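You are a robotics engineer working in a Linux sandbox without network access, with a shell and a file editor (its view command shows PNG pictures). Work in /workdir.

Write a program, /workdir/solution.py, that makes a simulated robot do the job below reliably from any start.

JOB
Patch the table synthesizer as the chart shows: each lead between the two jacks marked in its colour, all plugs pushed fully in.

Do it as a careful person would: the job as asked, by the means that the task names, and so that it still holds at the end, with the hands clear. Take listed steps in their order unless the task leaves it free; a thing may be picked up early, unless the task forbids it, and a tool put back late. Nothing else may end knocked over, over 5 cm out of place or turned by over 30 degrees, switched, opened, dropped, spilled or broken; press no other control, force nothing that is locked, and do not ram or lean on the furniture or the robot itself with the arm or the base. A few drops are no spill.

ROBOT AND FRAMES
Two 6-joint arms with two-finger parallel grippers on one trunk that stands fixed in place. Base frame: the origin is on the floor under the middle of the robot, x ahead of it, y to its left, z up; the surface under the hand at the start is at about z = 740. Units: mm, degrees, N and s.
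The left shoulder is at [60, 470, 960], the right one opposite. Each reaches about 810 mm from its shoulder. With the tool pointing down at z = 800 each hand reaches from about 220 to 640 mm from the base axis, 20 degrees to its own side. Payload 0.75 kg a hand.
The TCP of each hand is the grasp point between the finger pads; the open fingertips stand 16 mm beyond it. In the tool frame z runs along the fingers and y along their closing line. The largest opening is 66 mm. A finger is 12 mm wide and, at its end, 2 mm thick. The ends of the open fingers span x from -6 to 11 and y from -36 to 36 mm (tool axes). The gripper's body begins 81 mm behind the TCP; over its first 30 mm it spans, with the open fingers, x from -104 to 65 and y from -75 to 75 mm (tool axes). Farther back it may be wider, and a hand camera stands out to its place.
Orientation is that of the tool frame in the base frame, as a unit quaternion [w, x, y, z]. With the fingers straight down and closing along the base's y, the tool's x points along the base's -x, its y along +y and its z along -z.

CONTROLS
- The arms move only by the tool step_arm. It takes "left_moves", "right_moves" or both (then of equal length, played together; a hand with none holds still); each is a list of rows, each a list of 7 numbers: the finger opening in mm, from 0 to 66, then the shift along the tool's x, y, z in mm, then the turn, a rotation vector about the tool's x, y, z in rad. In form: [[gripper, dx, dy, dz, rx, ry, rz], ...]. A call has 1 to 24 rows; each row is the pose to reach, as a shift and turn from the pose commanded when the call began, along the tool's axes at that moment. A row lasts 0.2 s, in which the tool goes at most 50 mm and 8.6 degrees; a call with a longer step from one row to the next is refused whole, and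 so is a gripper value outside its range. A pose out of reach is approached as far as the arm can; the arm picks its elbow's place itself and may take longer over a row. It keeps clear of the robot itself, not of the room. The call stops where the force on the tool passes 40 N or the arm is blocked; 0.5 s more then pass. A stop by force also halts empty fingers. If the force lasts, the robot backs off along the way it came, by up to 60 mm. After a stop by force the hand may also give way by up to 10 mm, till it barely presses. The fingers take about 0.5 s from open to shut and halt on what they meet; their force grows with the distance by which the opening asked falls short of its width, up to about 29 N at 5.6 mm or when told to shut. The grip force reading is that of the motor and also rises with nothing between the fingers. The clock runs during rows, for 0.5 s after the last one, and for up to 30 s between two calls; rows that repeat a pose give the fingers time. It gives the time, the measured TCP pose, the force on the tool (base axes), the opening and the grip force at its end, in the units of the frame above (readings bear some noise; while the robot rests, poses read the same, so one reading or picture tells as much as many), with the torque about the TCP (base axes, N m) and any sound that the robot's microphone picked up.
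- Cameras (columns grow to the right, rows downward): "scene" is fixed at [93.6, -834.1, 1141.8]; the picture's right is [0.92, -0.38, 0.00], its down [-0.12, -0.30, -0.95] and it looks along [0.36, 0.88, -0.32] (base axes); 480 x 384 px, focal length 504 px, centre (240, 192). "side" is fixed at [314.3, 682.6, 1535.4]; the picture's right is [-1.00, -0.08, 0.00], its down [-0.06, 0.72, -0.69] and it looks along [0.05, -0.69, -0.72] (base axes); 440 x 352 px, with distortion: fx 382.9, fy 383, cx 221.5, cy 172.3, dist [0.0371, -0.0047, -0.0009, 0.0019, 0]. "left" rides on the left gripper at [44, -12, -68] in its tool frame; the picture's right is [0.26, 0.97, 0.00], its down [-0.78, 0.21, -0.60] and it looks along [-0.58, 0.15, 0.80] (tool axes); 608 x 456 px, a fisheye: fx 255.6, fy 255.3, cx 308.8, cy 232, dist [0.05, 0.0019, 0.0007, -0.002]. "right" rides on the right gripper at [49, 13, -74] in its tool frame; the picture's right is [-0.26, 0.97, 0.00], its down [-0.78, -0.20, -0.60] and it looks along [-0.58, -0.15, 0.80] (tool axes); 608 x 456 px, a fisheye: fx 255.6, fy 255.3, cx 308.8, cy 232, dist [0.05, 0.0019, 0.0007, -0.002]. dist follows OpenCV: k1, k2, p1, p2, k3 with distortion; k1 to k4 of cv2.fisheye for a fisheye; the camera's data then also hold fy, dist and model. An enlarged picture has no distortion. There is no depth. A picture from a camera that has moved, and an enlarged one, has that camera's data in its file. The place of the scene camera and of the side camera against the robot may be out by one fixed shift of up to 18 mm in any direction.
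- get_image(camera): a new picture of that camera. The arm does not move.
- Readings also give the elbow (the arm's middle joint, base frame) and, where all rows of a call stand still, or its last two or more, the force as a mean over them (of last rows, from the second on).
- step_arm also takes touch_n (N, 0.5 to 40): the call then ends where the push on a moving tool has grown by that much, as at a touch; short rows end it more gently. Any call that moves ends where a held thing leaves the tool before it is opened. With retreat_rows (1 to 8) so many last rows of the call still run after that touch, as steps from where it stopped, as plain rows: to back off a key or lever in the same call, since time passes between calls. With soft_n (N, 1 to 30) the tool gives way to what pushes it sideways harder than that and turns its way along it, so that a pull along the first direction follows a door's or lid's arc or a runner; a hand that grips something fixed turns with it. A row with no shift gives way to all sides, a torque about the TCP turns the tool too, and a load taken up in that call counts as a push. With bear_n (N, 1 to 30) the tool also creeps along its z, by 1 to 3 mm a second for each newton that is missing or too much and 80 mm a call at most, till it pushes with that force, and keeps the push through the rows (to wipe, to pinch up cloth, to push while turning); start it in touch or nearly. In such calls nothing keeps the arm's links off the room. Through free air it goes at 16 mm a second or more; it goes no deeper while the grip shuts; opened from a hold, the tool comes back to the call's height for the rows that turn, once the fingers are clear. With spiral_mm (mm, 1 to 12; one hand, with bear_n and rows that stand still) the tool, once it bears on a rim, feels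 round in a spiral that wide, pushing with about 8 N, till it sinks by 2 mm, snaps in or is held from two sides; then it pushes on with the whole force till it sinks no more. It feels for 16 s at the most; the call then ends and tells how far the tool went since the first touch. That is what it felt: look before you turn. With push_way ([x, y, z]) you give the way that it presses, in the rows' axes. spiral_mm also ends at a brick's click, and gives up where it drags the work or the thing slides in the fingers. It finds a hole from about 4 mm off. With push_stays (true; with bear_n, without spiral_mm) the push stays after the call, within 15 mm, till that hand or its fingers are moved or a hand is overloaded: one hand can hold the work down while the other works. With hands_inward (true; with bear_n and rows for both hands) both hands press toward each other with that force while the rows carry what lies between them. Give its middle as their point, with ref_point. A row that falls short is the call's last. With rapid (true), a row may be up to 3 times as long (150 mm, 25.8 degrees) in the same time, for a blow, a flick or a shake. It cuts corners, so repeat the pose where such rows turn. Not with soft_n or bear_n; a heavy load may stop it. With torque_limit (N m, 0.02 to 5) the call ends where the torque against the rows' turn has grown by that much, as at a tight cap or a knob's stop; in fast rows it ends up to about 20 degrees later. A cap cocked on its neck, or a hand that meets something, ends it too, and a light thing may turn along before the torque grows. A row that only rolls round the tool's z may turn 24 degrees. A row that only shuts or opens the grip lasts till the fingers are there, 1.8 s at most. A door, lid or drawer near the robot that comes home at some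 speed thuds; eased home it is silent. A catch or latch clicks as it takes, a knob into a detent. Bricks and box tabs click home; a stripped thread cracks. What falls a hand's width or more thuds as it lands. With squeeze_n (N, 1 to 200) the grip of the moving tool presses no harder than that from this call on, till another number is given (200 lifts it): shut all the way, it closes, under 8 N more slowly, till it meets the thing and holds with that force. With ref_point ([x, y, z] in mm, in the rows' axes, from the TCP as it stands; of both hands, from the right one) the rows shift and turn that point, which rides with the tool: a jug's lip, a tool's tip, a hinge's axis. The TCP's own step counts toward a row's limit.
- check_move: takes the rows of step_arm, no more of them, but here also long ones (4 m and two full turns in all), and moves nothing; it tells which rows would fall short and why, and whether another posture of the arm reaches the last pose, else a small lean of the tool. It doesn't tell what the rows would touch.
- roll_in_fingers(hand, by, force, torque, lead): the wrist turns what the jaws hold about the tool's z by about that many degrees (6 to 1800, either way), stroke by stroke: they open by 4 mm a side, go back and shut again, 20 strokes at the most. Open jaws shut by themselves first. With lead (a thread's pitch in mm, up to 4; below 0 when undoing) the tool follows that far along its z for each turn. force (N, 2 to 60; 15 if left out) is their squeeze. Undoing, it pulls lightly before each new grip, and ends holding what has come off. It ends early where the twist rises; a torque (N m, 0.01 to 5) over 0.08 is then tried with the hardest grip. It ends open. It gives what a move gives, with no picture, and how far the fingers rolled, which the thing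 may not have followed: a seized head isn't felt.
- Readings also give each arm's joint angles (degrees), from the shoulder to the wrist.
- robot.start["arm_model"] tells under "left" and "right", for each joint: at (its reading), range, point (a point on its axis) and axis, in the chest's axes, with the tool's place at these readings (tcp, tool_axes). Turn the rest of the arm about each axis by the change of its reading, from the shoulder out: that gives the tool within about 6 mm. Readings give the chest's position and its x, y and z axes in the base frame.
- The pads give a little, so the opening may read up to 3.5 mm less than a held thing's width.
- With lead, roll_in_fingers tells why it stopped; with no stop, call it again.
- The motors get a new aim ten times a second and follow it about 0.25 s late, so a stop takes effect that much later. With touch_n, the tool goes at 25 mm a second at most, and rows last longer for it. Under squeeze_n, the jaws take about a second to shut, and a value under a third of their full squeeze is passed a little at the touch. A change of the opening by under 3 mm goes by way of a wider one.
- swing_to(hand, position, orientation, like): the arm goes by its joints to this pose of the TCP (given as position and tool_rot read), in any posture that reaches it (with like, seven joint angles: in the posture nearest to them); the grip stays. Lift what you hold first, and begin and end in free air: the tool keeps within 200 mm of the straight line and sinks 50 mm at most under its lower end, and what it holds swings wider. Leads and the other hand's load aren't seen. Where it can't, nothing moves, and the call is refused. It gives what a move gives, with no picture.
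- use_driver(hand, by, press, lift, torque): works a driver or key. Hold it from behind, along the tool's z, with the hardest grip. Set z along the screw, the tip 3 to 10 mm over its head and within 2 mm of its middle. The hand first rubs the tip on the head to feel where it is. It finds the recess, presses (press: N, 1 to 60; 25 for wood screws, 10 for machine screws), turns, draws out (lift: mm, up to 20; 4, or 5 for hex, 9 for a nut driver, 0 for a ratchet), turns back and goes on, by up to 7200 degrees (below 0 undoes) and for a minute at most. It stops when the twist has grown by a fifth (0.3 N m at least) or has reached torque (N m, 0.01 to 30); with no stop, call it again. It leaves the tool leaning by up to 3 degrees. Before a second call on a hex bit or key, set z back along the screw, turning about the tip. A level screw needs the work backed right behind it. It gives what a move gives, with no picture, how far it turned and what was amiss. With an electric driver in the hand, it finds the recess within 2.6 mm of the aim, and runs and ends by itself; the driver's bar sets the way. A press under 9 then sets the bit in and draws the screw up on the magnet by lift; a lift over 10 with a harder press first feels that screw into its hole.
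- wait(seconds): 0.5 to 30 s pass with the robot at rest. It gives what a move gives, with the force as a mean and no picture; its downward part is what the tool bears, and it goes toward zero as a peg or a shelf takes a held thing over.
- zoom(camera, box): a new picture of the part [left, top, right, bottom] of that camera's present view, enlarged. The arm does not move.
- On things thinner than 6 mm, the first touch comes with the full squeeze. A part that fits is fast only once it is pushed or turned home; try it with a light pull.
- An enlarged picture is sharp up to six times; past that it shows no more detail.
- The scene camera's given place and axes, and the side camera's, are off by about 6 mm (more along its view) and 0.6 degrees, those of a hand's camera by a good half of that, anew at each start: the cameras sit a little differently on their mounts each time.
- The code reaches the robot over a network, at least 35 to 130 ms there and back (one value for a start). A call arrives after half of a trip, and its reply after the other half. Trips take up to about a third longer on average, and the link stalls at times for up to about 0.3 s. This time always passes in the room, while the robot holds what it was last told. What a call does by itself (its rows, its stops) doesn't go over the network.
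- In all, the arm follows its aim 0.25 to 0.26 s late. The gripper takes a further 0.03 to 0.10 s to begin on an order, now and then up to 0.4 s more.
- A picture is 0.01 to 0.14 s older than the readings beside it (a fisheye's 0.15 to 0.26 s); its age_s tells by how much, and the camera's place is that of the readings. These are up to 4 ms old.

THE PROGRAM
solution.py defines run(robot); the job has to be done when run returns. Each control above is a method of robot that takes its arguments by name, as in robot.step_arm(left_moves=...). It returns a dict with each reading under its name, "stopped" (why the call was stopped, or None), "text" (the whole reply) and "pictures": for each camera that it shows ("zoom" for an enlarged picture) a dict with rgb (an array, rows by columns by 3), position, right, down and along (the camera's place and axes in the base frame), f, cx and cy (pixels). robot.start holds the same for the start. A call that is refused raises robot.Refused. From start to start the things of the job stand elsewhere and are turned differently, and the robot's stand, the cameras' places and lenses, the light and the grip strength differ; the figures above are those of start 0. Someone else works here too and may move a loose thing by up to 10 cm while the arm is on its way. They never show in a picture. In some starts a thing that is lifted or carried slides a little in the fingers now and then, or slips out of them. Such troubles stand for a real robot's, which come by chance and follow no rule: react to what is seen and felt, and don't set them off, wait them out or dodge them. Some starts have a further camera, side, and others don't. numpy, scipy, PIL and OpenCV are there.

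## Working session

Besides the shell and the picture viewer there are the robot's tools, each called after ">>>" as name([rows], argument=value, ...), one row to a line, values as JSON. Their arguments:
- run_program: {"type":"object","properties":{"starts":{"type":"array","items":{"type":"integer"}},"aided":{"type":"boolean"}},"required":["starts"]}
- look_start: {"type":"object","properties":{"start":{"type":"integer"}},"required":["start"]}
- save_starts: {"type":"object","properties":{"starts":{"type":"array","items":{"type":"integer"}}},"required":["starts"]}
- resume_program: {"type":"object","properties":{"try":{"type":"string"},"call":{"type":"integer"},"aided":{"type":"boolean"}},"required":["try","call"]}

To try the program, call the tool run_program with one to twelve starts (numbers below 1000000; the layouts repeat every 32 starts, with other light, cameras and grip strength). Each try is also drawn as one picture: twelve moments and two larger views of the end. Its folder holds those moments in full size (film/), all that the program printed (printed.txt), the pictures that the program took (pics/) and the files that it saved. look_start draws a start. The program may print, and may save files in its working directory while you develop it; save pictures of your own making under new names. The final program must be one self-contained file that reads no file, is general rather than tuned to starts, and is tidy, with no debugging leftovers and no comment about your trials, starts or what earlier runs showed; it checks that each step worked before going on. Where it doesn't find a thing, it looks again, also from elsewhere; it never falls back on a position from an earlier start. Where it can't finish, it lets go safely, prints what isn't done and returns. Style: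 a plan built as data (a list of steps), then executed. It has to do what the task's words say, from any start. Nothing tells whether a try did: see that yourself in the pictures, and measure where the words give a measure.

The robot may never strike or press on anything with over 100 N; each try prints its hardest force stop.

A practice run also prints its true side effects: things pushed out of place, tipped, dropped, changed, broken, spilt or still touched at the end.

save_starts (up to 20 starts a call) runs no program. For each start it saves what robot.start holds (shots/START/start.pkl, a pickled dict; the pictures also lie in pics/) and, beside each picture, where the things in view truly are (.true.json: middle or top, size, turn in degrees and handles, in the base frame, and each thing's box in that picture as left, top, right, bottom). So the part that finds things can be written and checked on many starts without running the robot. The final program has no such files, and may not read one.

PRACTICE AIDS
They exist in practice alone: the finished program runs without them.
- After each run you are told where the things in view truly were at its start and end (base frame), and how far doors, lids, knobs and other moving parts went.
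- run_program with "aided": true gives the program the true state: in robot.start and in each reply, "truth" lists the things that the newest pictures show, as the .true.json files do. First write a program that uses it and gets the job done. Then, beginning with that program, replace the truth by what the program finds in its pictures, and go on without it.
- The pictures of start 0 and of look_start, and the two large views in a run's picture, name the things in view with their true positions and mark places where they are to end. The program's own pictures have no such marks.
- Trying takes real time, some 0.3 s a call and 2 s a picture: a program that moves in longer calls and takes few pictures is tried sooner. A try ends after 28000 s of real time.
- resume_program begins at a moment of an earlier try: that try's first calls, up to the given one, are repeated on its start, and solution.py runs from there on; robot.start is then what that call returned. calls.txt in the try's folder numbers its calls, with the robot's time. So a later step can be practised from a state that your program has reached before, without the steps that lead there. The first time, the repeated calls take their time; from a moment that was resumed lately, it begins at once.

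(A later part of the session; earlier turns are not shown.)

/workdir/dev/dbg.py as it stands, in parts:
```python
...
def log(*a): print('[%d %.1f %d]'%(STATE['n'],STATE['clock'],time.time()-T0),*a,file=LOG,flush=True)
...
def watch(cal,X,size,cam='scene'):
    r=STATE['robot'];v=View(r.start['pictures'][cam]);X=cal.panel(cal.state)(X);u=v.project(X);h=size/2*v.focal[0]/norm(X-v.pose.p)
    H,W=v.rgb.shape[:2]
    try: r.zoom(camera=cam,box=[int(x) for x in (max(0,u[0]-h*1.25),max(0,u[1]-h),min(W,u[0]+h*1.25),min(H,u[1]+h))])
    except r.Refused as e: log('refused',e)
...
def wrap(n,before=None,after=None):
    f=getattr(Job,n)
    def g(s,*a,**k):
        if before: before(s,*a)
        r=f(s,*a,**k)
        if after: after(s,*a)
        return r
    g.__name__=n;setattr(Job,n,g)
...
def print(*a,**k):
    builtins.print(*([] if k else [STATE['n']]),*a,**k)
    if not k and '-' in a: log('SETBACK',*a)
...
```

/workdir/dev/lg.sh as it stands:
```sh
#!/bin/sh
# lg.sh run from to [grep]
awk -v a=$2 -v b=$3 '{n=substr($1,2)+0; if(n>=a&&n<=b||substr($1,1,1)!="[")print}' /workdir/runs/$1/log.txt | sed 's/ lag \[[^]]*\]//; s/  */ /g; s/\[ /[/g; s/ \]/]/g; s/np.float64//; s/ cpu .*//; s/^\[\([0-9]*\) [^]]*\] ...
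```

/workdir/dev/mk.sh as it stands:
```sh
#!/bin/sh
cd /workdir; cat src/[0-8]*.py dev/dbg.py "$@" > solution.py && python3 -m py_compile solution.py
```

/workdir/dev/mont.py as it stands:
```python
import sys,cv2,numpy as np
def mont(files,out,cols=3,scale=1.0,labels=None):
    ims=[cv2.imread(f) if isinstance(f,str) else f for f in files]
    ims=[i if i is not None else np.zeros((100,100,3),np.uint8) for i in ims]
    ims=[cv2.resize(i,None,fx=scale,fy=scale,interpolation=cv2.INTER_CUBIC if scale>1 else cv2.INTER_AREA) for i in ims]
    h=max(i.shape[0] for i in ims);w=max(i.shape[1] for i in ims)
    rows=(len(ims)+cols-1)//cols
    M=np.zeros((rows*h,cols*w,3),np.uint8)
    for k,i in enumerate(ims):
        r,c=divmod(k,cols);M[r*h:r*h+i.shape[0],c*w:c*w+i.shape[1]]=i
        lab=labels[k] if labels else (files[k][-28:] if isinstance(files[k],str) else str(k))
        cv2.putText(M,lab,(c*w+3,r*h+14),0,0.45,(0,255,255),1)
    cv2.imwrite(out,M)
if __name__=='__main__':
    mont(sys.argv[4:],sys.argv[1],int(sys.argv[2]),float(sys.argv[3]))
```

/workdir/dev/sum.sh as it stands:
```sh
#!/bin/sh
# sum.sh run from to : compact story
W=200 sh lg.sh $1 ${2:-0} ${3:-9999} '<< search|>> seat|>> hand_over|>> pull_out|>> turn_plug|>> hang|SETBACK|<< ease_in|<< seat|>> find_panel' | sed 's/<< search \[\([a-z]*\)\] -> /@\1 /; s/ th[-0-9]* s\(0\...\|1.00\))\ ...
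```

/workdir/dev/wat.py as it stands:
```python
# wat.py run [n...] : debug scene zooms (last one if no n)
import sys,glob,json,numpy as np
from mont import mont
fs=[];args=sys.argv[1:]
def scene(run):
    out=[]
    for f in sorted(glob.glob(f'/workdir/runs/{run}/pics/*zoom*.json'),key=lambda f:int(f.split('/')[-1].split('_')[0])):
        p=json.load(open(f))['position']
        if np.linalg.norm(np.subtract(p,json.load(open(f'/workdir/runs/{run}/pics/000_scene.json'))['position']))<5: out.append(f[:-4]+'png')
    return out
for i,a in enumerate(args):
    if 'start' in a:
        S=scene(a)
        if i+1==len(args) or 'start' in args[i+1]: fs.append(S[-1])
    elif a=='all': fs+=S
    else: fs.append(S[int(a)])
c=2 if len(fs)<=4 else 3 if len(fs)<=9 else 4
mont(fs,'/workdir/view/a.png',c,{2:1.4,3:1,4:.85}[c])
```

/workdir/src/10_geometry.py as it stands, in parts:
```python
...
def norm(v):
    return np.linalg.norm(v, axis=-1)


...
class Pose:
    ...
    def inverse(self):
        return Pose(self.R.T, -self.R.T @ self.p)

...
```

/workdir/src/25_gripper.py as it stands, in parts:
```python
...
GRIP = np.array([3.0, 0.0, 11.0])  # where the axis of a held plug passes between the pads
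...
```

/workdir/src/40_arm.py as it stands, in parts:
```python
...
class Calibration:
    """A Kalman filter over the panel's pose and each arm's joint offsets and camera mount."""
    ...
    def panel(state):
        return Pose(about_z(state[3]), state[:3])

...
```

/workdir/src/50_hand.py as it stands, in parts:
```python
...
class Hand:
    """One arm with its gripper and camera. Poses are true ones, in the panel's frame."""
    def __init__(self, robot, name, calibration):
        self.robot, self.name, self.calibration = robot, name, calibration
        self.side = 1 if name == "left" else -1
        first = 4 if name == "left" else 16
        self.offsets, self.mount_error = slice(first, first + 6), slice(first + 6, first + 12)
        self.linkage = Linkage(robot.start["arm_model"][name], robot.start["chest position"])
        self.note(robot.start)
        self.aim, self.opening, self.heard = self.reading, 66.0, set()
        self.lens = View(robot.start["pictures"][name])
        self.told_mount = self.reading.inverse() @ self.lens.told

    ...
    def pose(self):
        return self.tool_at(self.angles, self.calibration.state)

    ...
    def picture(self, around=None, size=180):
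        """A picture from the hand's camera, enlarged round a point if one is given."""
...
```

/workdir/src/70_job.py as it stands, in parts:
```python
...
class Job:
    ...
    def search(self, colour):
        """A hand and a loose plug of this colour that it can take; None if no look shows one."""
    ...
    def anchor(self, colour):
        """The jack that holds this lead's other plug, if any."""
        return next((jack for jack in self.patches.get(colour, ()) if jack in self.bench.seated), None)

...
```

View /workdir/view/a.png

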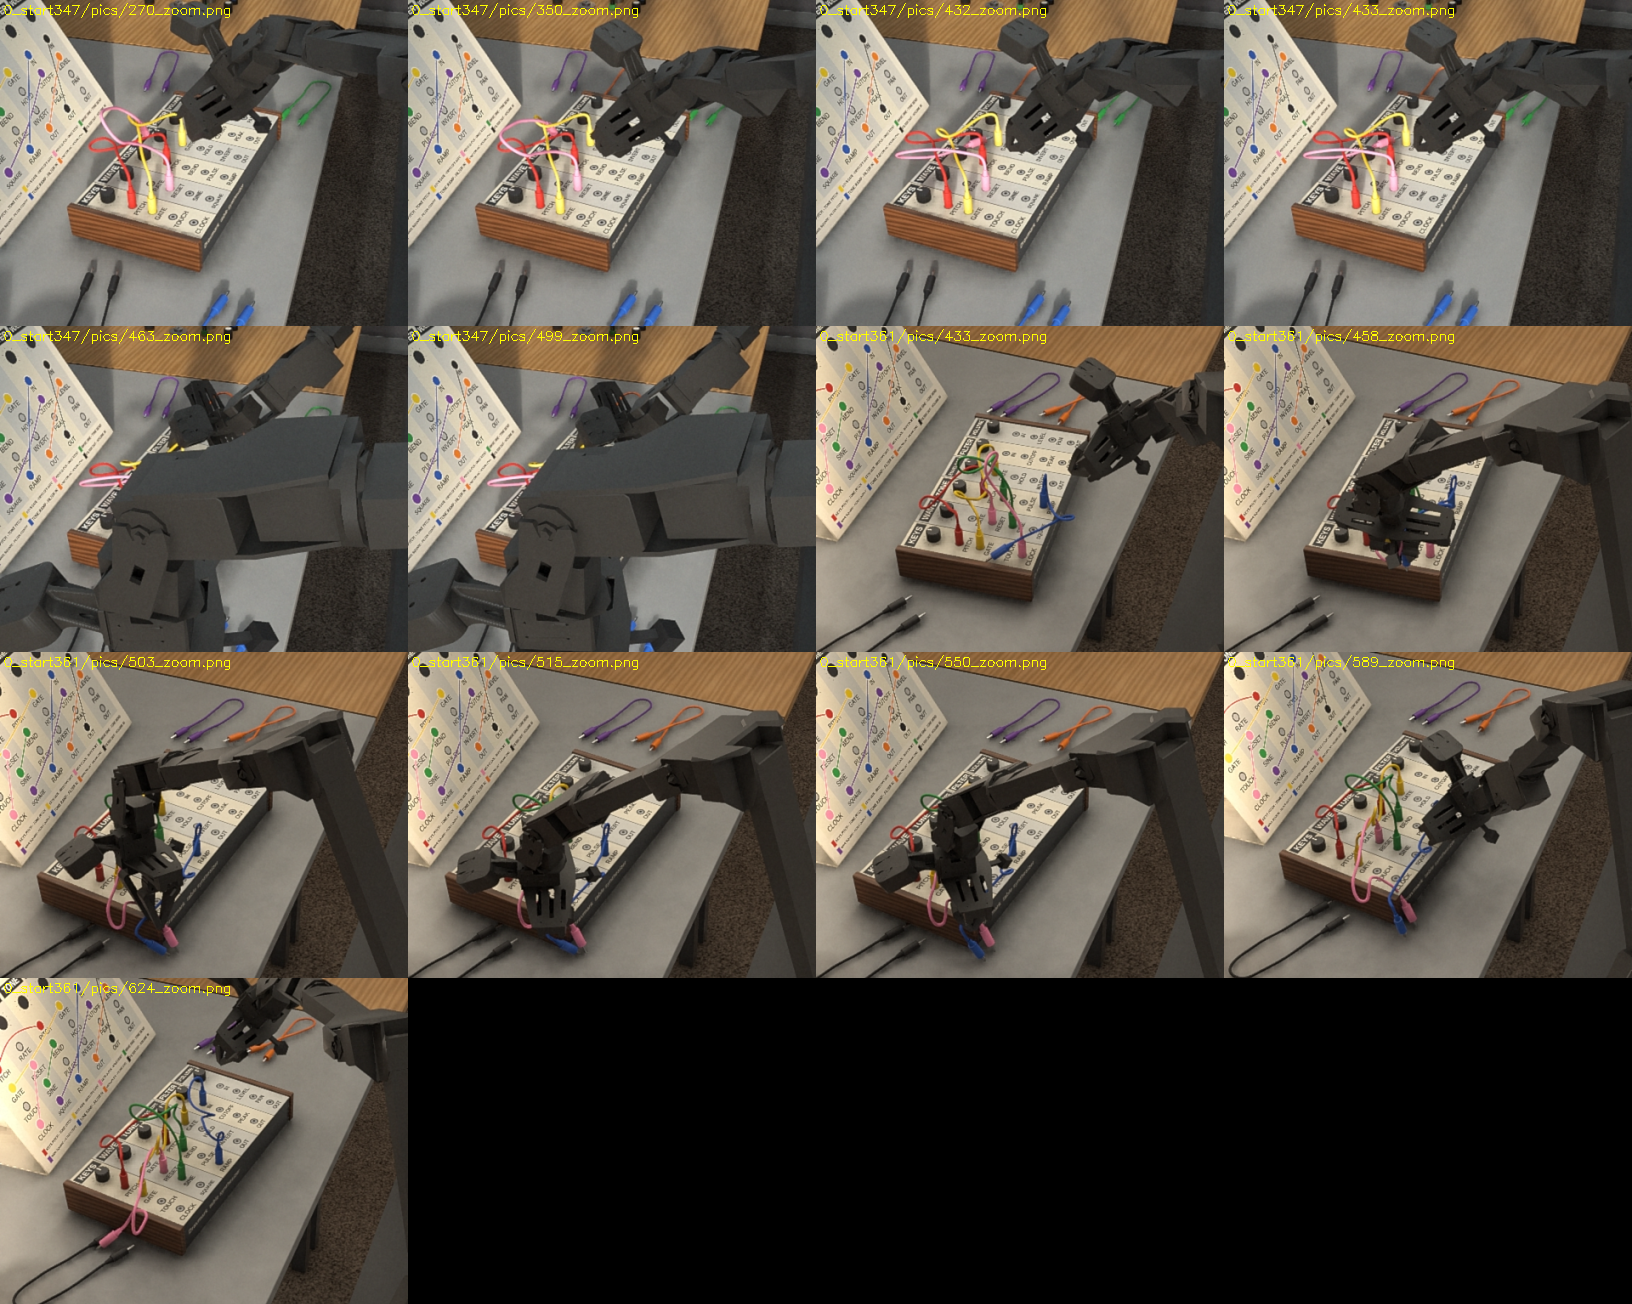

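```bash
cd /workdir/dev && python3 -c "
import json;print(json.load(open('/workdir/shots/2/pics/000_scene.true.json')))" | cut -c1-700; cat > f5.py <<'EOF'
TIME_LIMIT=1100
def tell(job,hand,what,pics=True):
    r=STATE['robot'];P=Calibration.panel(job.calibration.state).inverse();seen={}
    def grab():
        t=STATE.get('truth') or []
        for th in (t if isinstance(t,list) else t.get('things',[])):
            if th['name']==str(STATE.get('tag'))+' plug': seen[tuple(th['middle'])]=1
    try:
        hand.picture();grab()
        watch(job.calibration,hand.pose(GRIP)*[1,1,.5],520);grab()
        g=hand.pose(GRIP);ps=sorted((P(k) for k in seen),key=lambda p:-norm(p-g))
        log('HANG',what,STATE.get('tag'),hand.name,g.round(),'free',ps[0].round() if ps else None,'rel',(ps[0]-g).round() if ps else None)
    except Exception: log(traceback.format_exc())
_reach=Hand.reach
def reach(s,*g,**k):
    _reach(s,*g,**k)
    f=sys._getframe(1)
    if f.f_code.co_name=='hang_out':
        L=f.f_locals
        if L['pose'] is L['poses'][-2]: tell(L['self'],s,'top')
        if L['pose'] is L['poses'][-1]: tell(L['self'],s,'bottom')
Hand.reach=reach
def _c(s,hand,pose,anchor=None):
    if s.anchor(STATE.get('tag')) is None and sys._getframe(2).f_code.co_name=='enter': tell(s,hand,'jack')
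wrap('carry',None,_c)
EOF
cd .. && sh dev/mk.sh dev/f5.py
```

```text
{'time_s': 0.0, 'things': [{'name': 'red patch lead', 'centre': [494.0, -340.0, 743.0], 'corners': [[451.0, -281.0, 746.0], [501.0, -397.0, 742.0], [528.0, -389.0, 742.0], [488.0, -265.0, 746.0]], 'top_z': 746.0, 'box': [327, 122, 350, 147]}, {'name': 'red plug', 'centre': [444.0, -259.0, 746.0], 'size': [12.0, 12.0, 50.0], 'yaw': 140.0, 'tilt': 90, 'foot_top_z': [740.0, 752.0], 'box': [341, 147, 347, 154]}, {'name': 'red plug', 'centre': [479.0, -243.0, 746.0], 'size': [12.0, 12.0, 50.0], 'yaw': 46.0, 'tilt': 90, 'foot_top_z': [740.0, 752.0]}, {'name': 'yellow patch lead', 'centre': [457.0, 396.0, 743.0], 'corners': [[435.0, 451.0, 742.0], [445.0, 323.0, 746.0], [482.0, 326.0, 746.0], [467.
```

```bash
cd /workdir && sed -i "s/th\['middle'\]/th['centre']/" dev/f5.py && sh dev/mk.sh dev/f5.py && grep -n "truth" dev/e*.py dev/f[1-3].py | head -5
```

```text
(no output)
```

>>> run_program(starts=[362,347,361,369], aided=true)

```text
start 362: the program ran to its end; ended at 1052 s after 860 calls; force stops 0; side effects: none; picture: runs/031_start362/film.png
truly, at the start (base frame, mm): red patch lead middle [298.0, -212.0, 743.0]; red plug middle [296.0, -115.0, 746.0], turned 8.0 degrees; red plug middle [334.0, -122.0, 746.0], turned 46.0 degrees; yellow patch lead middle [420.0, 493.0, 743.0]; yellow plug middle [393.0, 400.0, 746.0], turned 28.0 degrees; yellow plug middle [431.0, 396.0, 746.0], turned 127.0 degrees; pink patch lead middle [662.0, 445.0, 743.0]; pink plug middle [606.0, 366.0, 746.0], turned -9.0 degrees; pink plug middle [640.0, 350.0, 746.0], turned 137.0 degrees; green patch lead middle [322.0, -120.0, 744.0]; green plug middle [319.0, -23.0, 746.0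], turned -9.0 degrees; green plug middle [356.0, -30.0, 746.0], turned -7.0 degrees; purple patch lead middle [554.0, -207.0, 743.0]; purple plug middle [543.0, -111.0, 746.0], turned 151.0 degrees; purple plug middle [581.0, -114.0, 746.0], turned 16.0 degrees; blue patch lead middle [349.0, 445.0, 743.0]
truly, at the end (base frame, mm): red patch lead middle [555.0, 183.0, 852.0]; red plug middle [508.0, 140.0, 807.0], turned 33.0 degrees; red plug middle [510.0, 252.0, 807.0], turned -59.0 degrees; yellow patch lead middle [471.0, 135.0, 846.0]; yellow plug middle [478.0, 252.0, 807.0], turned -165.0 degrees; yellow plug middle [508.0, 84.0, 808.0], turned -69.0 degrees; pink patch lead middle [428.0, 210.0, 829.0]; pink plug middle [477.0, 196.0, 807.0], turned 173.0 degrees; pink plug middle [414.0, 253.0, 807.0], turned -1.0 degrees; green patch lead middle [500.0, 162.0, 827.0]; green plug middle [476.0, 140.0, 807.0], turned 42.0 degrees; green plug middle [445.0, 197.0, 807.0], turned -26.0 degrees; purple patch lead middle [467.0, 124.0, 854.0]; purple plug middle [475.0, 28.0, 807.0], turned 4.0 degrees; purple plug middle [413.0, 197.0, 807.0], turned -131.0 degrees; blue patch lead middle [490.0, 94.0, 846.0]
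616 patch black - the plug is not where it was seen
642 patch black - the plug is not where it was seen
860 All leads are patched.

start 347: the program ran to its end; ended at 1154 s after 1017 calls; force stops 0; side effects: synth tone knob was changed; picture: runs/031_start347/film.png
truly, at the start (base frame, mm): red patch lead middle [462.0, -426.0, 743.0]; red plug middle [452.0, -330.0, 746.0], turned 123.0 degrees; red plug middle [490.0, -334.0, 746.0], turned 15.0 degrees; yellow patch lead middle [464.0, 293.0, 743.0]; yellow plug middle [444.0, 199.0, 746.0], turned 32.0 degrees; yellow plug middle [481.0, 198.0, 746.0], turned 132.0 degrees; pink patch lead middle [685.0, 238.0, 743.0]; pink plug middle [640.0, 152.0, 746.0], turned -1.0 degrees; pink plug middle [676.0, 142.0, 746.0], turned 145.0 degrees; green patch lead middle [347.0, -411.0, 743.0]; green plug middle [351.0, -313.0, 746.0], turned 7.0 degrees; green plug middle [388.0, -322.0, 746.0], turned 155.0 degrees; purple patch lead middle [671.0, -460.0, 743.0]; purple plug middle [639.0, -369.0, 746.0], turned 164.0 degrees; purple plug middle [677.0, -363.0, 746.0], turned 29.0 degrees; blue patch lead middle [390.0, 254.0, 743.0]
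truly, at the end (base frame, mm): red patch lead middle [576.0, 3.0, 830.0]; red plug middle [541.0, 55.0, 807.0], turned 9.0 degrees; red plug middle [527.0, -56.0, 807.0], turned 19.0 degrees; yellow patch lead middle [540.0, -29.0, 840.0]; yellow plug middle [509.0, 59.0, 807.0], turned 144.0 degrees; yellow plug middle [519.0, -112.0, 807.0], turned -73.0 degrees; pink patch lead middle [487.0, 41.0, 892.0]; pink plug middle [502.0, 3.0, 807.0], turned 176.0 degrees; pink plug middle [446.0, 67.0, 807.0], turned -73.0 degrees; green patch lead middle [503.0, -27.0, 884.0]; green plug middle [495.0, -52.0, 807.0], turned -7.0 degrees; green plug middle [470.0, 7.0, 807.0], turned 51.0 degrees; purple patch lead middle [483.0, -68.0, 857.0]; purple plug middle [480.0, -163.0, 807.0], turned -2.0 degrees; purple plug middle [439.0, 11.0, 807.0], turned -147.0 degrees; blue patch lead middle [507.0, -87.0, 844.0]
770 patch orange - the plug would not snap home
879 patch orange - the plug would not snap home
987 patch orange - the plug would not snap home
1017 Not patched: orange

start 361: the program ran to its end; ended at 960 s after 814 calls; force stops 0; side effects: none; picture: runs/031_start361/film.png
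truly, at the start (base frame, mm): red patch lead middle [436.0, -306.0, 743.0]; red plug middle [413.0, -212.0, 746.0], turned 101.0 degrees; red plug middle [451.0, -211.0, 746.0], turned 53.0 degrees; yellow patch lead middle [451.0, 440.0, 744.0]; yellow plug middle [439.0, 345.0, 746.0], turned 3.0 degrees; yellow plug middle [473.0, 344.0, 746.0], turned 4.0 degrees; pink patch lead middle [634.0, 440.0, 745.0]; pink plug middle [650.0, 343.0, 746.0], turned 12.0 degrees; pink plug middle [685.0, 359.0, 746.0], turned 22.0 degrees; green patch lead middle [355.0, -296.0, 743.0]; green plug middle [332.0, -201.0, 746.0], turned 23.0 degrees; green plug middle [370.0, -200.0, 746.0], turned 171.0 degrees; purple patch lead middle [583.0, -288.0, 743.0]; purple plug middle [599.0, -195.0, 746.0], turned -5.0 degrees; purple plug middle [628.0, -200.0, 746.0], turned 140.0 degrees; blue patch lead middle [408.0, 450.0, 744.0]
truly, at the end (base frame, mm): red patch lead middle [483.0, 173.0, 845.0]; red plug middle [465.0, 106.0, 807.0], turned 147.0 degrees; red plug middle [426.0, 211.0, 807.0], turned 42.0 degrees; yellow patch lead middle [437.0, 144.0, 856.0]; yellow plug middle [485.0, 54.0, 807.0], turned 138.0 degrees; yellow plug middle [396.0, 199.0, 809.0], turned -171.0 degrees; pink patch lead middle [396.0, 198.0, 876.0]; pink plug middle [415.0, 147.0, 807.0], turned -157.0 degrees; pink plug middle [336.0, 177.0, 807.0], turned 4.0 degrees; green patch lead middle [436.0, 147.0, 875.0]; green plug middle [386.0, 136.0, 807.0], turned 26.0 degrees; green plug middle [435.0, 95.0, 807.0], turned 55.0 degrees; purple patch lead middle [429.0, 71.0, 863.0]; purple plug middle [475.0, -10.0, 807.0], turned 12.0 degrees; purple plug middle [356.0, 125.0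, 807.0], turned -119.0 degrees; blue patch lead middle [462.0, 38.0, 835.0]
422 patch blue - no plug shows between the fingers
814 All leads are patched.

start 369: the program ran to its end; ended at 1147 s after 949 calls; force stops 0; side effects: none; picture: runs/031_start369/film.png
truly, at the start (base frame, mm): red patch lead middle [392.0, -240.0, 743.0]; red plug middle [377.0, -145.0, 746.0], turned 126.0 degrees; red plug middle [415.0, -146.0, 746.0], turned 18.0 degrees; yellow patch lead middle [418.0, 447.0, 743.0]; yellow plug middle [394.0, 353.0, 746.0], turned 30.0 degrees; yellow plug middle [432.0, 351.0, 746.0], turned 130.0 degrees; pink patch lead middle [570.0, 473.0, 743.0]; pink plug middle [548.0, 378.0, 746.0], turned 16.0 degrees; pink plug middle [586.0, 377.0, 746.0], turned 156.0 degrees; green patch lead middle [293.0, -265.0, 743.0]; green plug middle [289.0, -168.0, 746.0], turned 12.0 degrees; green plug middle [327.0, -174.0, 746.0], turned 160.0 degrees; purple patch lead middle [555.0, -241.0, 744.0]; purple plug middle [571.0, -145.0, 746.0], turned -22.0 degrees; purple plug middle [606.0, -158.0, 746.0], turned -21.0 degrees; blue patch lead middle [316.0, 471.0, 743.0]
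truly, at the end (base frame, mm): red patch lead middle [508.0, 208.0, 860.0]; red plug middle [476.0, 146.0, 807.0], turned 123.0 degrees; red plug middle [464.0, 257.0, 807.0], turned 32.0 degrees; yellow patch lead middle [479.0, 177.0, 861.0]; yellow plug middle [482.0, 90.0, 807.0], turned 120.0 degrees; yellow plug middle [432.0, 253.0, 807.0], turned -168.0 degrees; pink patch lead middle [400.0, 192.0, 869.0]; pink plug middle [438.0, 198.0, 807.0], turned -176.0 degrees; pink plug middle [369.0, 247.0, 807.0], turned 14.0 degrees; green patch lead middle [470.0, 170.0, 861.0]; green plug middle [444.0, 142.0, 807.0], turned 178.0 degrees; green plug middle [406.0, 194.0, 807.0], turned 42.0 degrees; purple patch lead middle [416.0, 107.0, 877.0]; purple plug middle [375.0, 191.0, 807.0], turned 45.0 degrees; purple plug middle [455.0, 31.0, 807.0], turned 8.0 degrees; blue patch lead middle [461.0, 94.0, 850.0]
708 patch orange - the right hand was stopped on its way
787 patch orange - the fingers stand 0.0 mm apart, which is not a plug
833 patch orange - the right hand was stopped on its way
949 All leads are patched.
```

```bash
cd /workdir/dev; for r in 362 347 361 369; do echo == $r; grep HANG ../runs/031_start$r/log.txt | sed 's/^\[\([0-9]*\) [^]]*\] HANG/\1/; s/\.//g; s/  */ /g; s/\[ /[/g' | awk '{ if ($2=="top") printf "\n%s %s %s:", $1,$3,$4; s=$0; sub(/^[0-9]* [a-z]* [a-z]* [a-z]* /,"",s); sub(/ free \[[^]]*\]/,"",s); printf " %s %s |", $2, s }' | grep -v "rel None.*rel None.*rel None"; echo; done
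```

```text
== 362

66 pink left: top [44 240 270] rel [13 -20 -234] | bottom [46 238 130] rel [29 -35 -167] | jack [2 85 58] rel [68 118 -94] |
141 green left: top [42 242 266] rel [10 -29 -238] | bottom [45 241 131] rel [24 -71 -119] | jack [-31 84 60] rel [76 78 -51] |
222 red left: top [44 239 265] rel [9 -37 -226] | bottom [46 238 130] rel [16 -36 -165] | jack [40 151 59] rel [37 58 -93] |
294 yellow left: top [45 239 267] rel [47 -13 -225] | bottom [46 240 132] rel [37 -10 -168] | jack [2 139 58] rel [77 66 -96] |
451 purple right: top [34 -242 272] rel [26 16 -230] | bottom [36 -240 135] rel [38 25 -167] | jack [4 -87 57] rel [67 -129 -93] |

== 347

63 red right: top [-26 -240 270] rel [24 -14 -218] | bottom [-26 -241 130] rel [60 3 -162] | jack [36 25 56] rel [6 -215 -81] |
143 yellow left: top [-27 239 269] rel [48 44 -226] | bottom [-24 241 133] rel [54 31 -166] | jack [4 146 56] rel [29 107 -103] |
242 pink left: top [-26 240 274] rel [111 -156 -188] | bottom [-24 240 133] rel [126 -158 -112] | jack [2 88 60] rel [110 -44 -53] |
341 green right: top [-25 -239 269] rel [57 -23 -232] | bottom [-26 -241 130] rel [63 -10 -163] | jack [4 24 58] rel [44 -212 -88] |
523 purple right: top [-25 -241 271] rel [18 31 -228] | bottom [-26 -239 134] rel [28 33 -169] | jack [6 -89 58] rel [-5 -114 -94] |

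== 361

64 red right: top [-99 -183 267] rel [9 -20 -219] | bottom [-101 -184 129] rel [20 -20 -162] | jack [-61 -85 55] rel [-19 -113 -93] |
99 red left: top [13 242 266] rel [50 -15 -227] | bottom [16 238 131] rel [52 -36 -164] | jack [33 139 54] rel [26 64 -94] |
175 yellow left: top [-25 239 268] rel [36 38 -211] | bottom [-24 240 130] rel [22 32 -163] | jack [4 141 53] rel [-17 112 -100] |
251 pink left: top [-25 242 269] rel [11 -11 -234] | bottom [-26 240 130] rel [18 -17 -168] | jack [3 87 60] rel [-13 134 -98] |
326 green right: top [-26 -238 270] rel [59 -38 -225] | bottom [-26 -241 131] rel [62 -26 -166] | jack [8 23 58] rel [25 -217 -85] |
552 purple right: top [-24 -240 273] rel [-2 -6 -235] | bottom [-25 -241 134] rel [22 3 -173] | jack [3 -83 65] rel [-6 -133 -109] |

== 369

67 red right: top [-100 -185 267] rel [9 -0 -223] | bottom [-102 -182 131] rel [49 -12 -165] | jack [-63 -83 58] rel [5 -117 -96] |
100 red left: top [14 240 265] rel [45 -41 -225] | bottom [14 241 131] rel [31 -34 -168] | jack [38 139 61] rel [12 57 -103] |
175 yellow left: top [-26 237 270] rel [3 21 -220] | bottom [-24 240 133] rel [40 12 -167] | jack [7 144 61] rel [11 92 -108] |
249 pink left: top [-22 239 269] rel [15 -35 -230] | bottom [-25 240 131] rel [30 -35 -166] | jack [5 88 57] rel [4 122 -93] |
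317 green right: top [-99 -185 267] rel [6 1 -228] | bottom [-103 -185 126] rel [34 -7 -162] | jack [-61 -85 57] rel [-10 -110 -96] |
350 green left: top [-27 242 263] rel [55 31 -228] | bottom [-24 242 131] rel [57 12 -169] | jack [-26 86 57] rel [42 144 -97] |
503 purple right: top [-23 -242 271] rel [55 -15 -232] | bottom [-23 -239 130] rel [57 -28 -163] | jack [-1 -87 59] rel [22 -153 -102] |
```

```bash
cd /workdir/dev && cat > hv.py <<'EOF'
# hv.py run regex : the debug pictures at HANG lines
import sys,re,glob,json,numpy as np
from mont import mont
fs=[];labs=[]
args=sys.argv[1:]
for run,rx in zip(args[::2],args[1::2]):
    P=sorted(glob.glob(f'/workdir/runs/{run}/pics/*.json'),key=lambda f:int(f.split('/')[-1].split('_')[0]))
    P=[f for f in P if 'true' not in f]
    sc=json.load(open(f'/workdir/runs/{run}/pics/000_scene.json'))['position']
    pairs=[(a,b) for a,b in zip(P,P[1:]) if 'zoom' in b and np.linalg.norm(np.subtract(json.load(open(b))['position'],sc))<5]
    ev=[l for l in open(f'/workdir/runs/{run}/log.txt') if 'HANG' in l or '<< plug_in' in l or '>> recover' in l or '<< inspect' in l]
    assert len(ev)==len(pairs),(len(ev),len(pairs))
    for l,(a,b) in zip(ev,pairs):
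        if re.search(rx,l): fs+=[b[:-4]+'png'];labs+=[run[-3:]+' '+l[1:].split()[0]+' '+' '.join(l.split()[3:6])]
mont(fs,'/workdir/view/a.png',4,.8,labs)
EOF
python3 hv.py 031_start347 'HANG.*(pink)' 031_start362 'HANG (bottom|jack) green|HANG.*black right' 031_start369 'HANG.*black right'; W=170 sh lg.sh 031_start347 215 243 ' move |pick|ledge'
```

```text
215 r move [53.2 -27.2 12.6] err [-0. 0. 0.3] [-0. -0. 0.1] F [-0.4, -0.8, 3.0] gap 10.8 25.3 strain 0.0 {'push': array([0., 0., 0.])}
216 r move [52.9 -27.1 12.5] err [0. 0. 0.] [0. 0. 0.] F [-0.8, -1.1, -0.4] gap 20.8 0.0 strain 0.0 {'opening': 21}
217 r move [-2.9 -42.8 110.5] err [0.1 -0.2 -0.8] [0.1 -0.3 -0.] F [-0.2, -0.4, -3.7] gap 20.8 0.0 strain 0.0 {'pace': 25}
219 r move [-86.6 -381.7 181.9] err [1.7 -0.8 -1.8] [0.7 0.2 -0.3] F [3.2, -0.5, -0.2] gap 20.8 0.0 strain 0.0 {'rest': 1}
220 l move [82.8 233.5 162.6] err [-1. -0.7 -4.1] [0.1 0.5 0.1] F [-6.2, 3.3, -0.9] gap 66.0 0.1 strain 0.0 {'rest': 1, 'opening': 66}
222 >> pick [l, Plug([132.9 252.1 -49.] [-0.17 -0.98 0.04] th-77 s0.94), pink]
224 l move [118.3 253.3 -19.8] err [1. 0.2 -0.8] [-0. 0.1 0.2] F [1.5, -0.9, 1.8] gap 32.0 0.1 strain 0.0 {'rest': 1, 'opening': 32}
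226 l move [123.9 252.9 -32.3] err [-1.2 0.7 -1.4] [-0.1 0.4 0.1] F [-4.6, 3.5, 1.4] gap 21.1 0.1 strain 0.0 {'opening': 21, 'pace': 12}
227 l move [134.6 251. -45.1] err [-0.1 -1.2 1.1] [-0.3 -0.1 -0.] F [-8.6, 6.0, 3.6] gap 21.1 0.5 strain 0.0 {'pace': 8, 'push': array([0., 0., 0.])}
228 l move [134.9 251.4 -46.] err [0. 0. 0.] [0. 0. 0.] F [-8.4, 4.0, 1.5] gap 10.7 24.9 strain 0.0 {'opening': 0, 'squeeze_n': 200}
229 l move [128.8 250.4 -13.7] err [-0.7 -0.9 -1.1] [-0.1 0.1 -0.] F [7.3, -5.0, -2.7] gap 10.7 24.5 strain 0.0 {'pace': 20}
229 << pick [l, Plug([132.9 252.1 -49.] [-0.17 -0.98 0.04] th-77 s0.94), pink] -> Plug([4.3 0. 11.2] [1. 0. -0.04] th92 s0.00)
229 << ledge [l, None] -> [[32. 180. 3.], -90]
231 l move [32.3 194.3 101.] err [0.2 1.3 -2.] [0.2 -0.4 -0.1] F [7.6, -5.4, 0.5] gap 10.7 24.5 strain 0.0 {'rest': 1, 'pace': 32}
233 l move [33.3 193.9 40.9] err [1.3 0.9 2.9] [0.2 -0.3 0.] F [1.5, -1.0, 1.6] gap 10.7 25.3 strain 0.0 {'pace': 32}
234 l move [33.3 192.1 16.7] err [1.3 0.1 1.7] [-0. -0.1 -0.2] F [2.2, -0.6, 1.7] gap 11.2 5.6 strain 0.0 {'squeeze_n': 4, 'rest': 1}
235 l move [34.9 188. -15.8] err [2.8 3.5 3.2] [-0.1 -0.6 0.2] F [-2.9, 5.2, 1.9] gap 11.6 5.2 strain 0.0 {'pace': 6, 'push': array([0., 0., 0.])}
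236 l move [31. 194.8 -16.8] err [-1.1 -1.2 0.2] [-0.2 -0.1 -0.1] F [7.7, -5.1, -2.5] gap 10.8 24.9 strain 0.0 {'squeeze_n': 200, 'pace': 6}
237 l move [31.8 198.4 53.8] err [-0.2 -1.5 0.8] [-0.3 -0.1 0.1] F [0.3, 0.3, -2.2] gap 10.8 25.2 strain 0.0 
239 l move [29.1 198.7 271.2] err [-2.6 0.3 1.2] [-0.1 0.1 -0.3] F [7.1, -4.8, 1.1] gap 10.8 24.9 strain 0.0 {'pace': 30}
240 l move [-26.4 240.2 274.] err [-1.4 0.3 3.9] [-0.3 -0.4 0.1] F [4.8, -3.4, 1.9] gap 10.8 25.0 strain 0.0 {'pace': 30}
243 l move [-24.3 240.1 133.3] err [0.6 0.1 3.2] [-0.2 -0.4 0.2] F [0.6, -1.4, 1.5] gap 10.8 25.1 strain 0.0 {'pace': 30}
```

View /workdir/view/a.png

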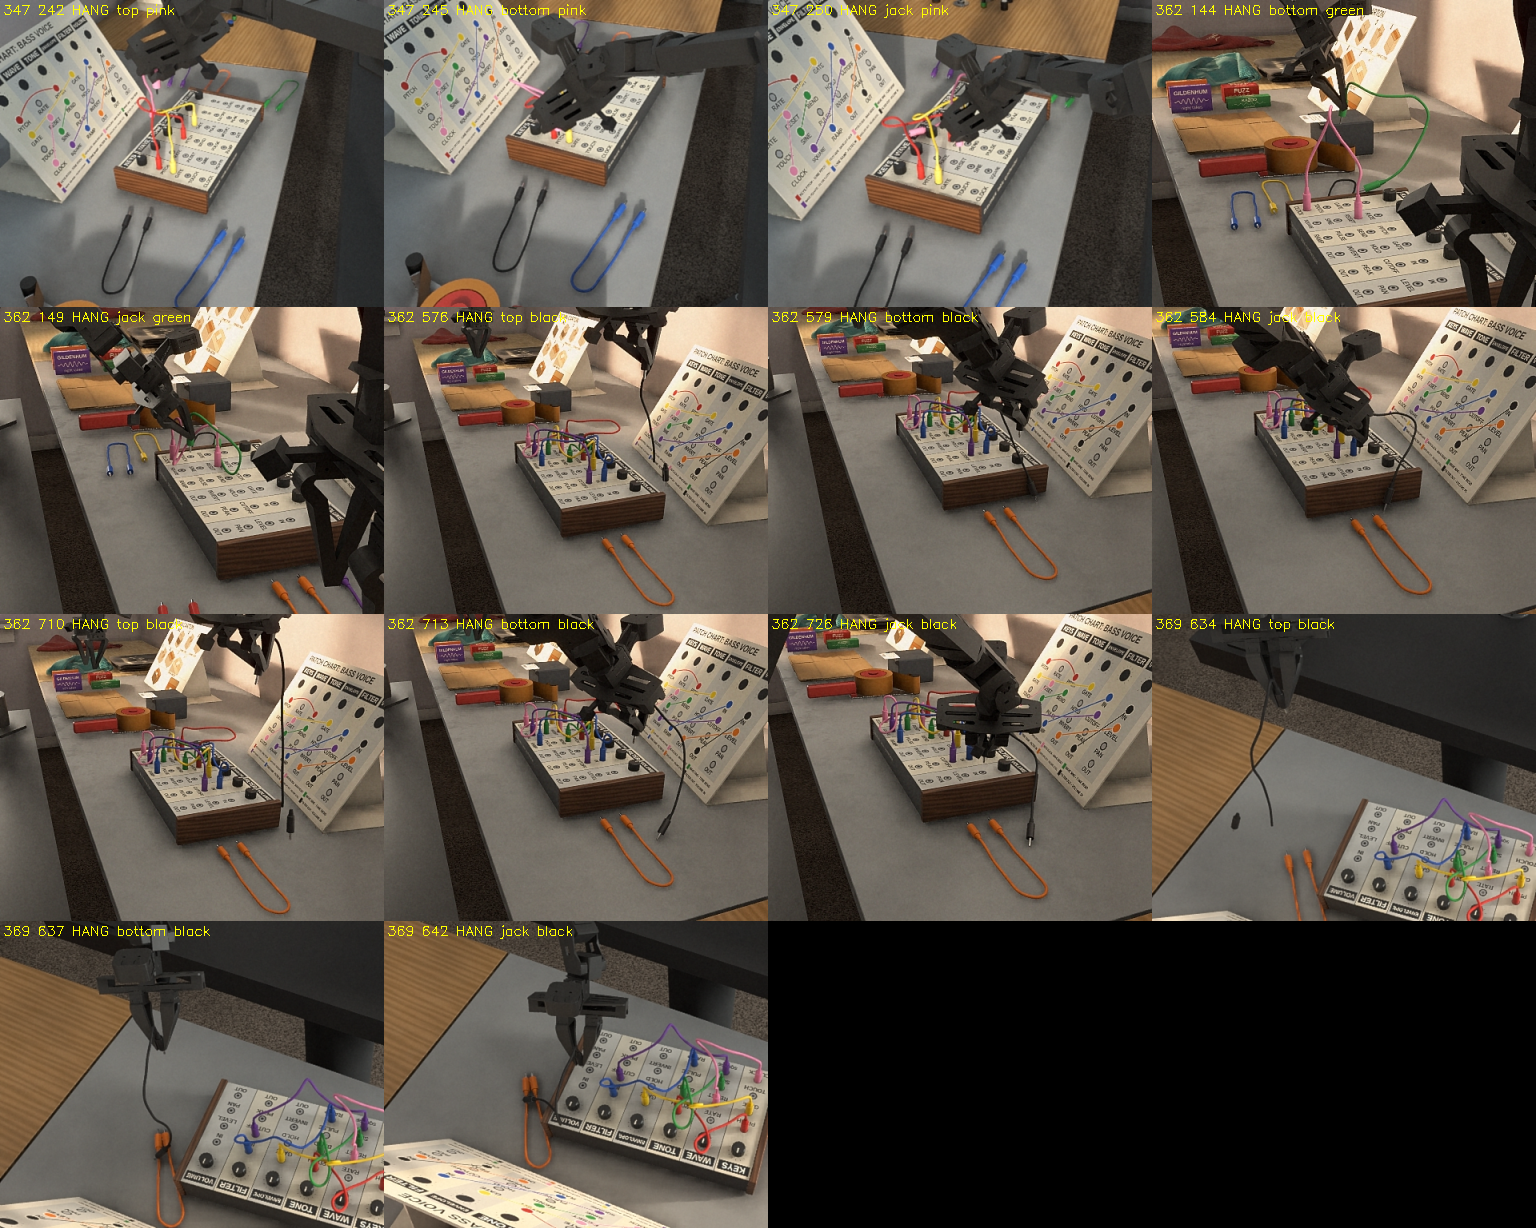

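```bash
cd /workdir/dev && sh sum.sh 031_start347 245 330; sh sum.sh 031_start347 590 1017; sh sum.sh 031_start369 640 949;  python3 wat.py 031_start347 -9 -8 -7 -6 -5 -4 -3 -2 -1
```

```text
246 seat5l th37 T OK
285 @pink [r, [115 35 6.2] [0.71 0.71 -0.01] 0.64 turn 306 seat3r th40 T OK
321 @green [r, [-93 -252 -47] [0.14 0.97 -0.19] 0.93 turn 
591 RELAY hang T 615 pull15r hang 635 seat20r th38 T OK
659 @black [r, [-29 -200 -47] [-0.96 -0.23 -0.17] 0.79 turn 675 seat19r th34 T OK
692 @orange [r, [88 -239 -47] [-0.04 0.99 -0.16] 0.94 turn hang 715 seat21r th42 T T T 770 SETBACK patch orange - the plug would not snap home
799 @orange [r, [1.9 -255 -48] [-0.45 0.89 -0.11] 0.84 turn hang 823 seat21r th41 T T T 879 SETBACK patch orange - the plug would not snap home
906 @orange [r, [43 -256 -43] [-0.64 -0.66 -0.41] 0.93 turn hang 929 seat21r th37 T T T 987 SETBACK patch orange - the plug would not snap home 
T OK
658 @black [r, [83 -229 -38] [-0.11 -0.8 -0.58] 0.99 turn 674 seat19r th41 T OK
691 @orange [r, [51 -255 -47] [-0.88 -0.45 -0.13] 0.93 turn hang 708 SETBACK patch orange - the right hand was stopped on its way
738 @orange [r, [-88 -202 -40] [-0.6 0.62 -0.51] 0.78 hang 757 seat21r th45 T OK
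776 @orange [r, [86 -192 -48] [0.99 -0.05 -0.09] 0.87 787 SETBACK patch orange - the fingers stand 0.0 mm apart, which is not a plug
829 @orange None 829 pull21r 833 SETBACK patch orange - the right hand was stopped on its way
874 @orange None 874 pull21r hang 899 seat21r th50 T OK
919 @orange [r, [81 -229 -48] [0.9 -0.41 -0.11] 0.96 turn 933 seat15r th38 T OK 
```

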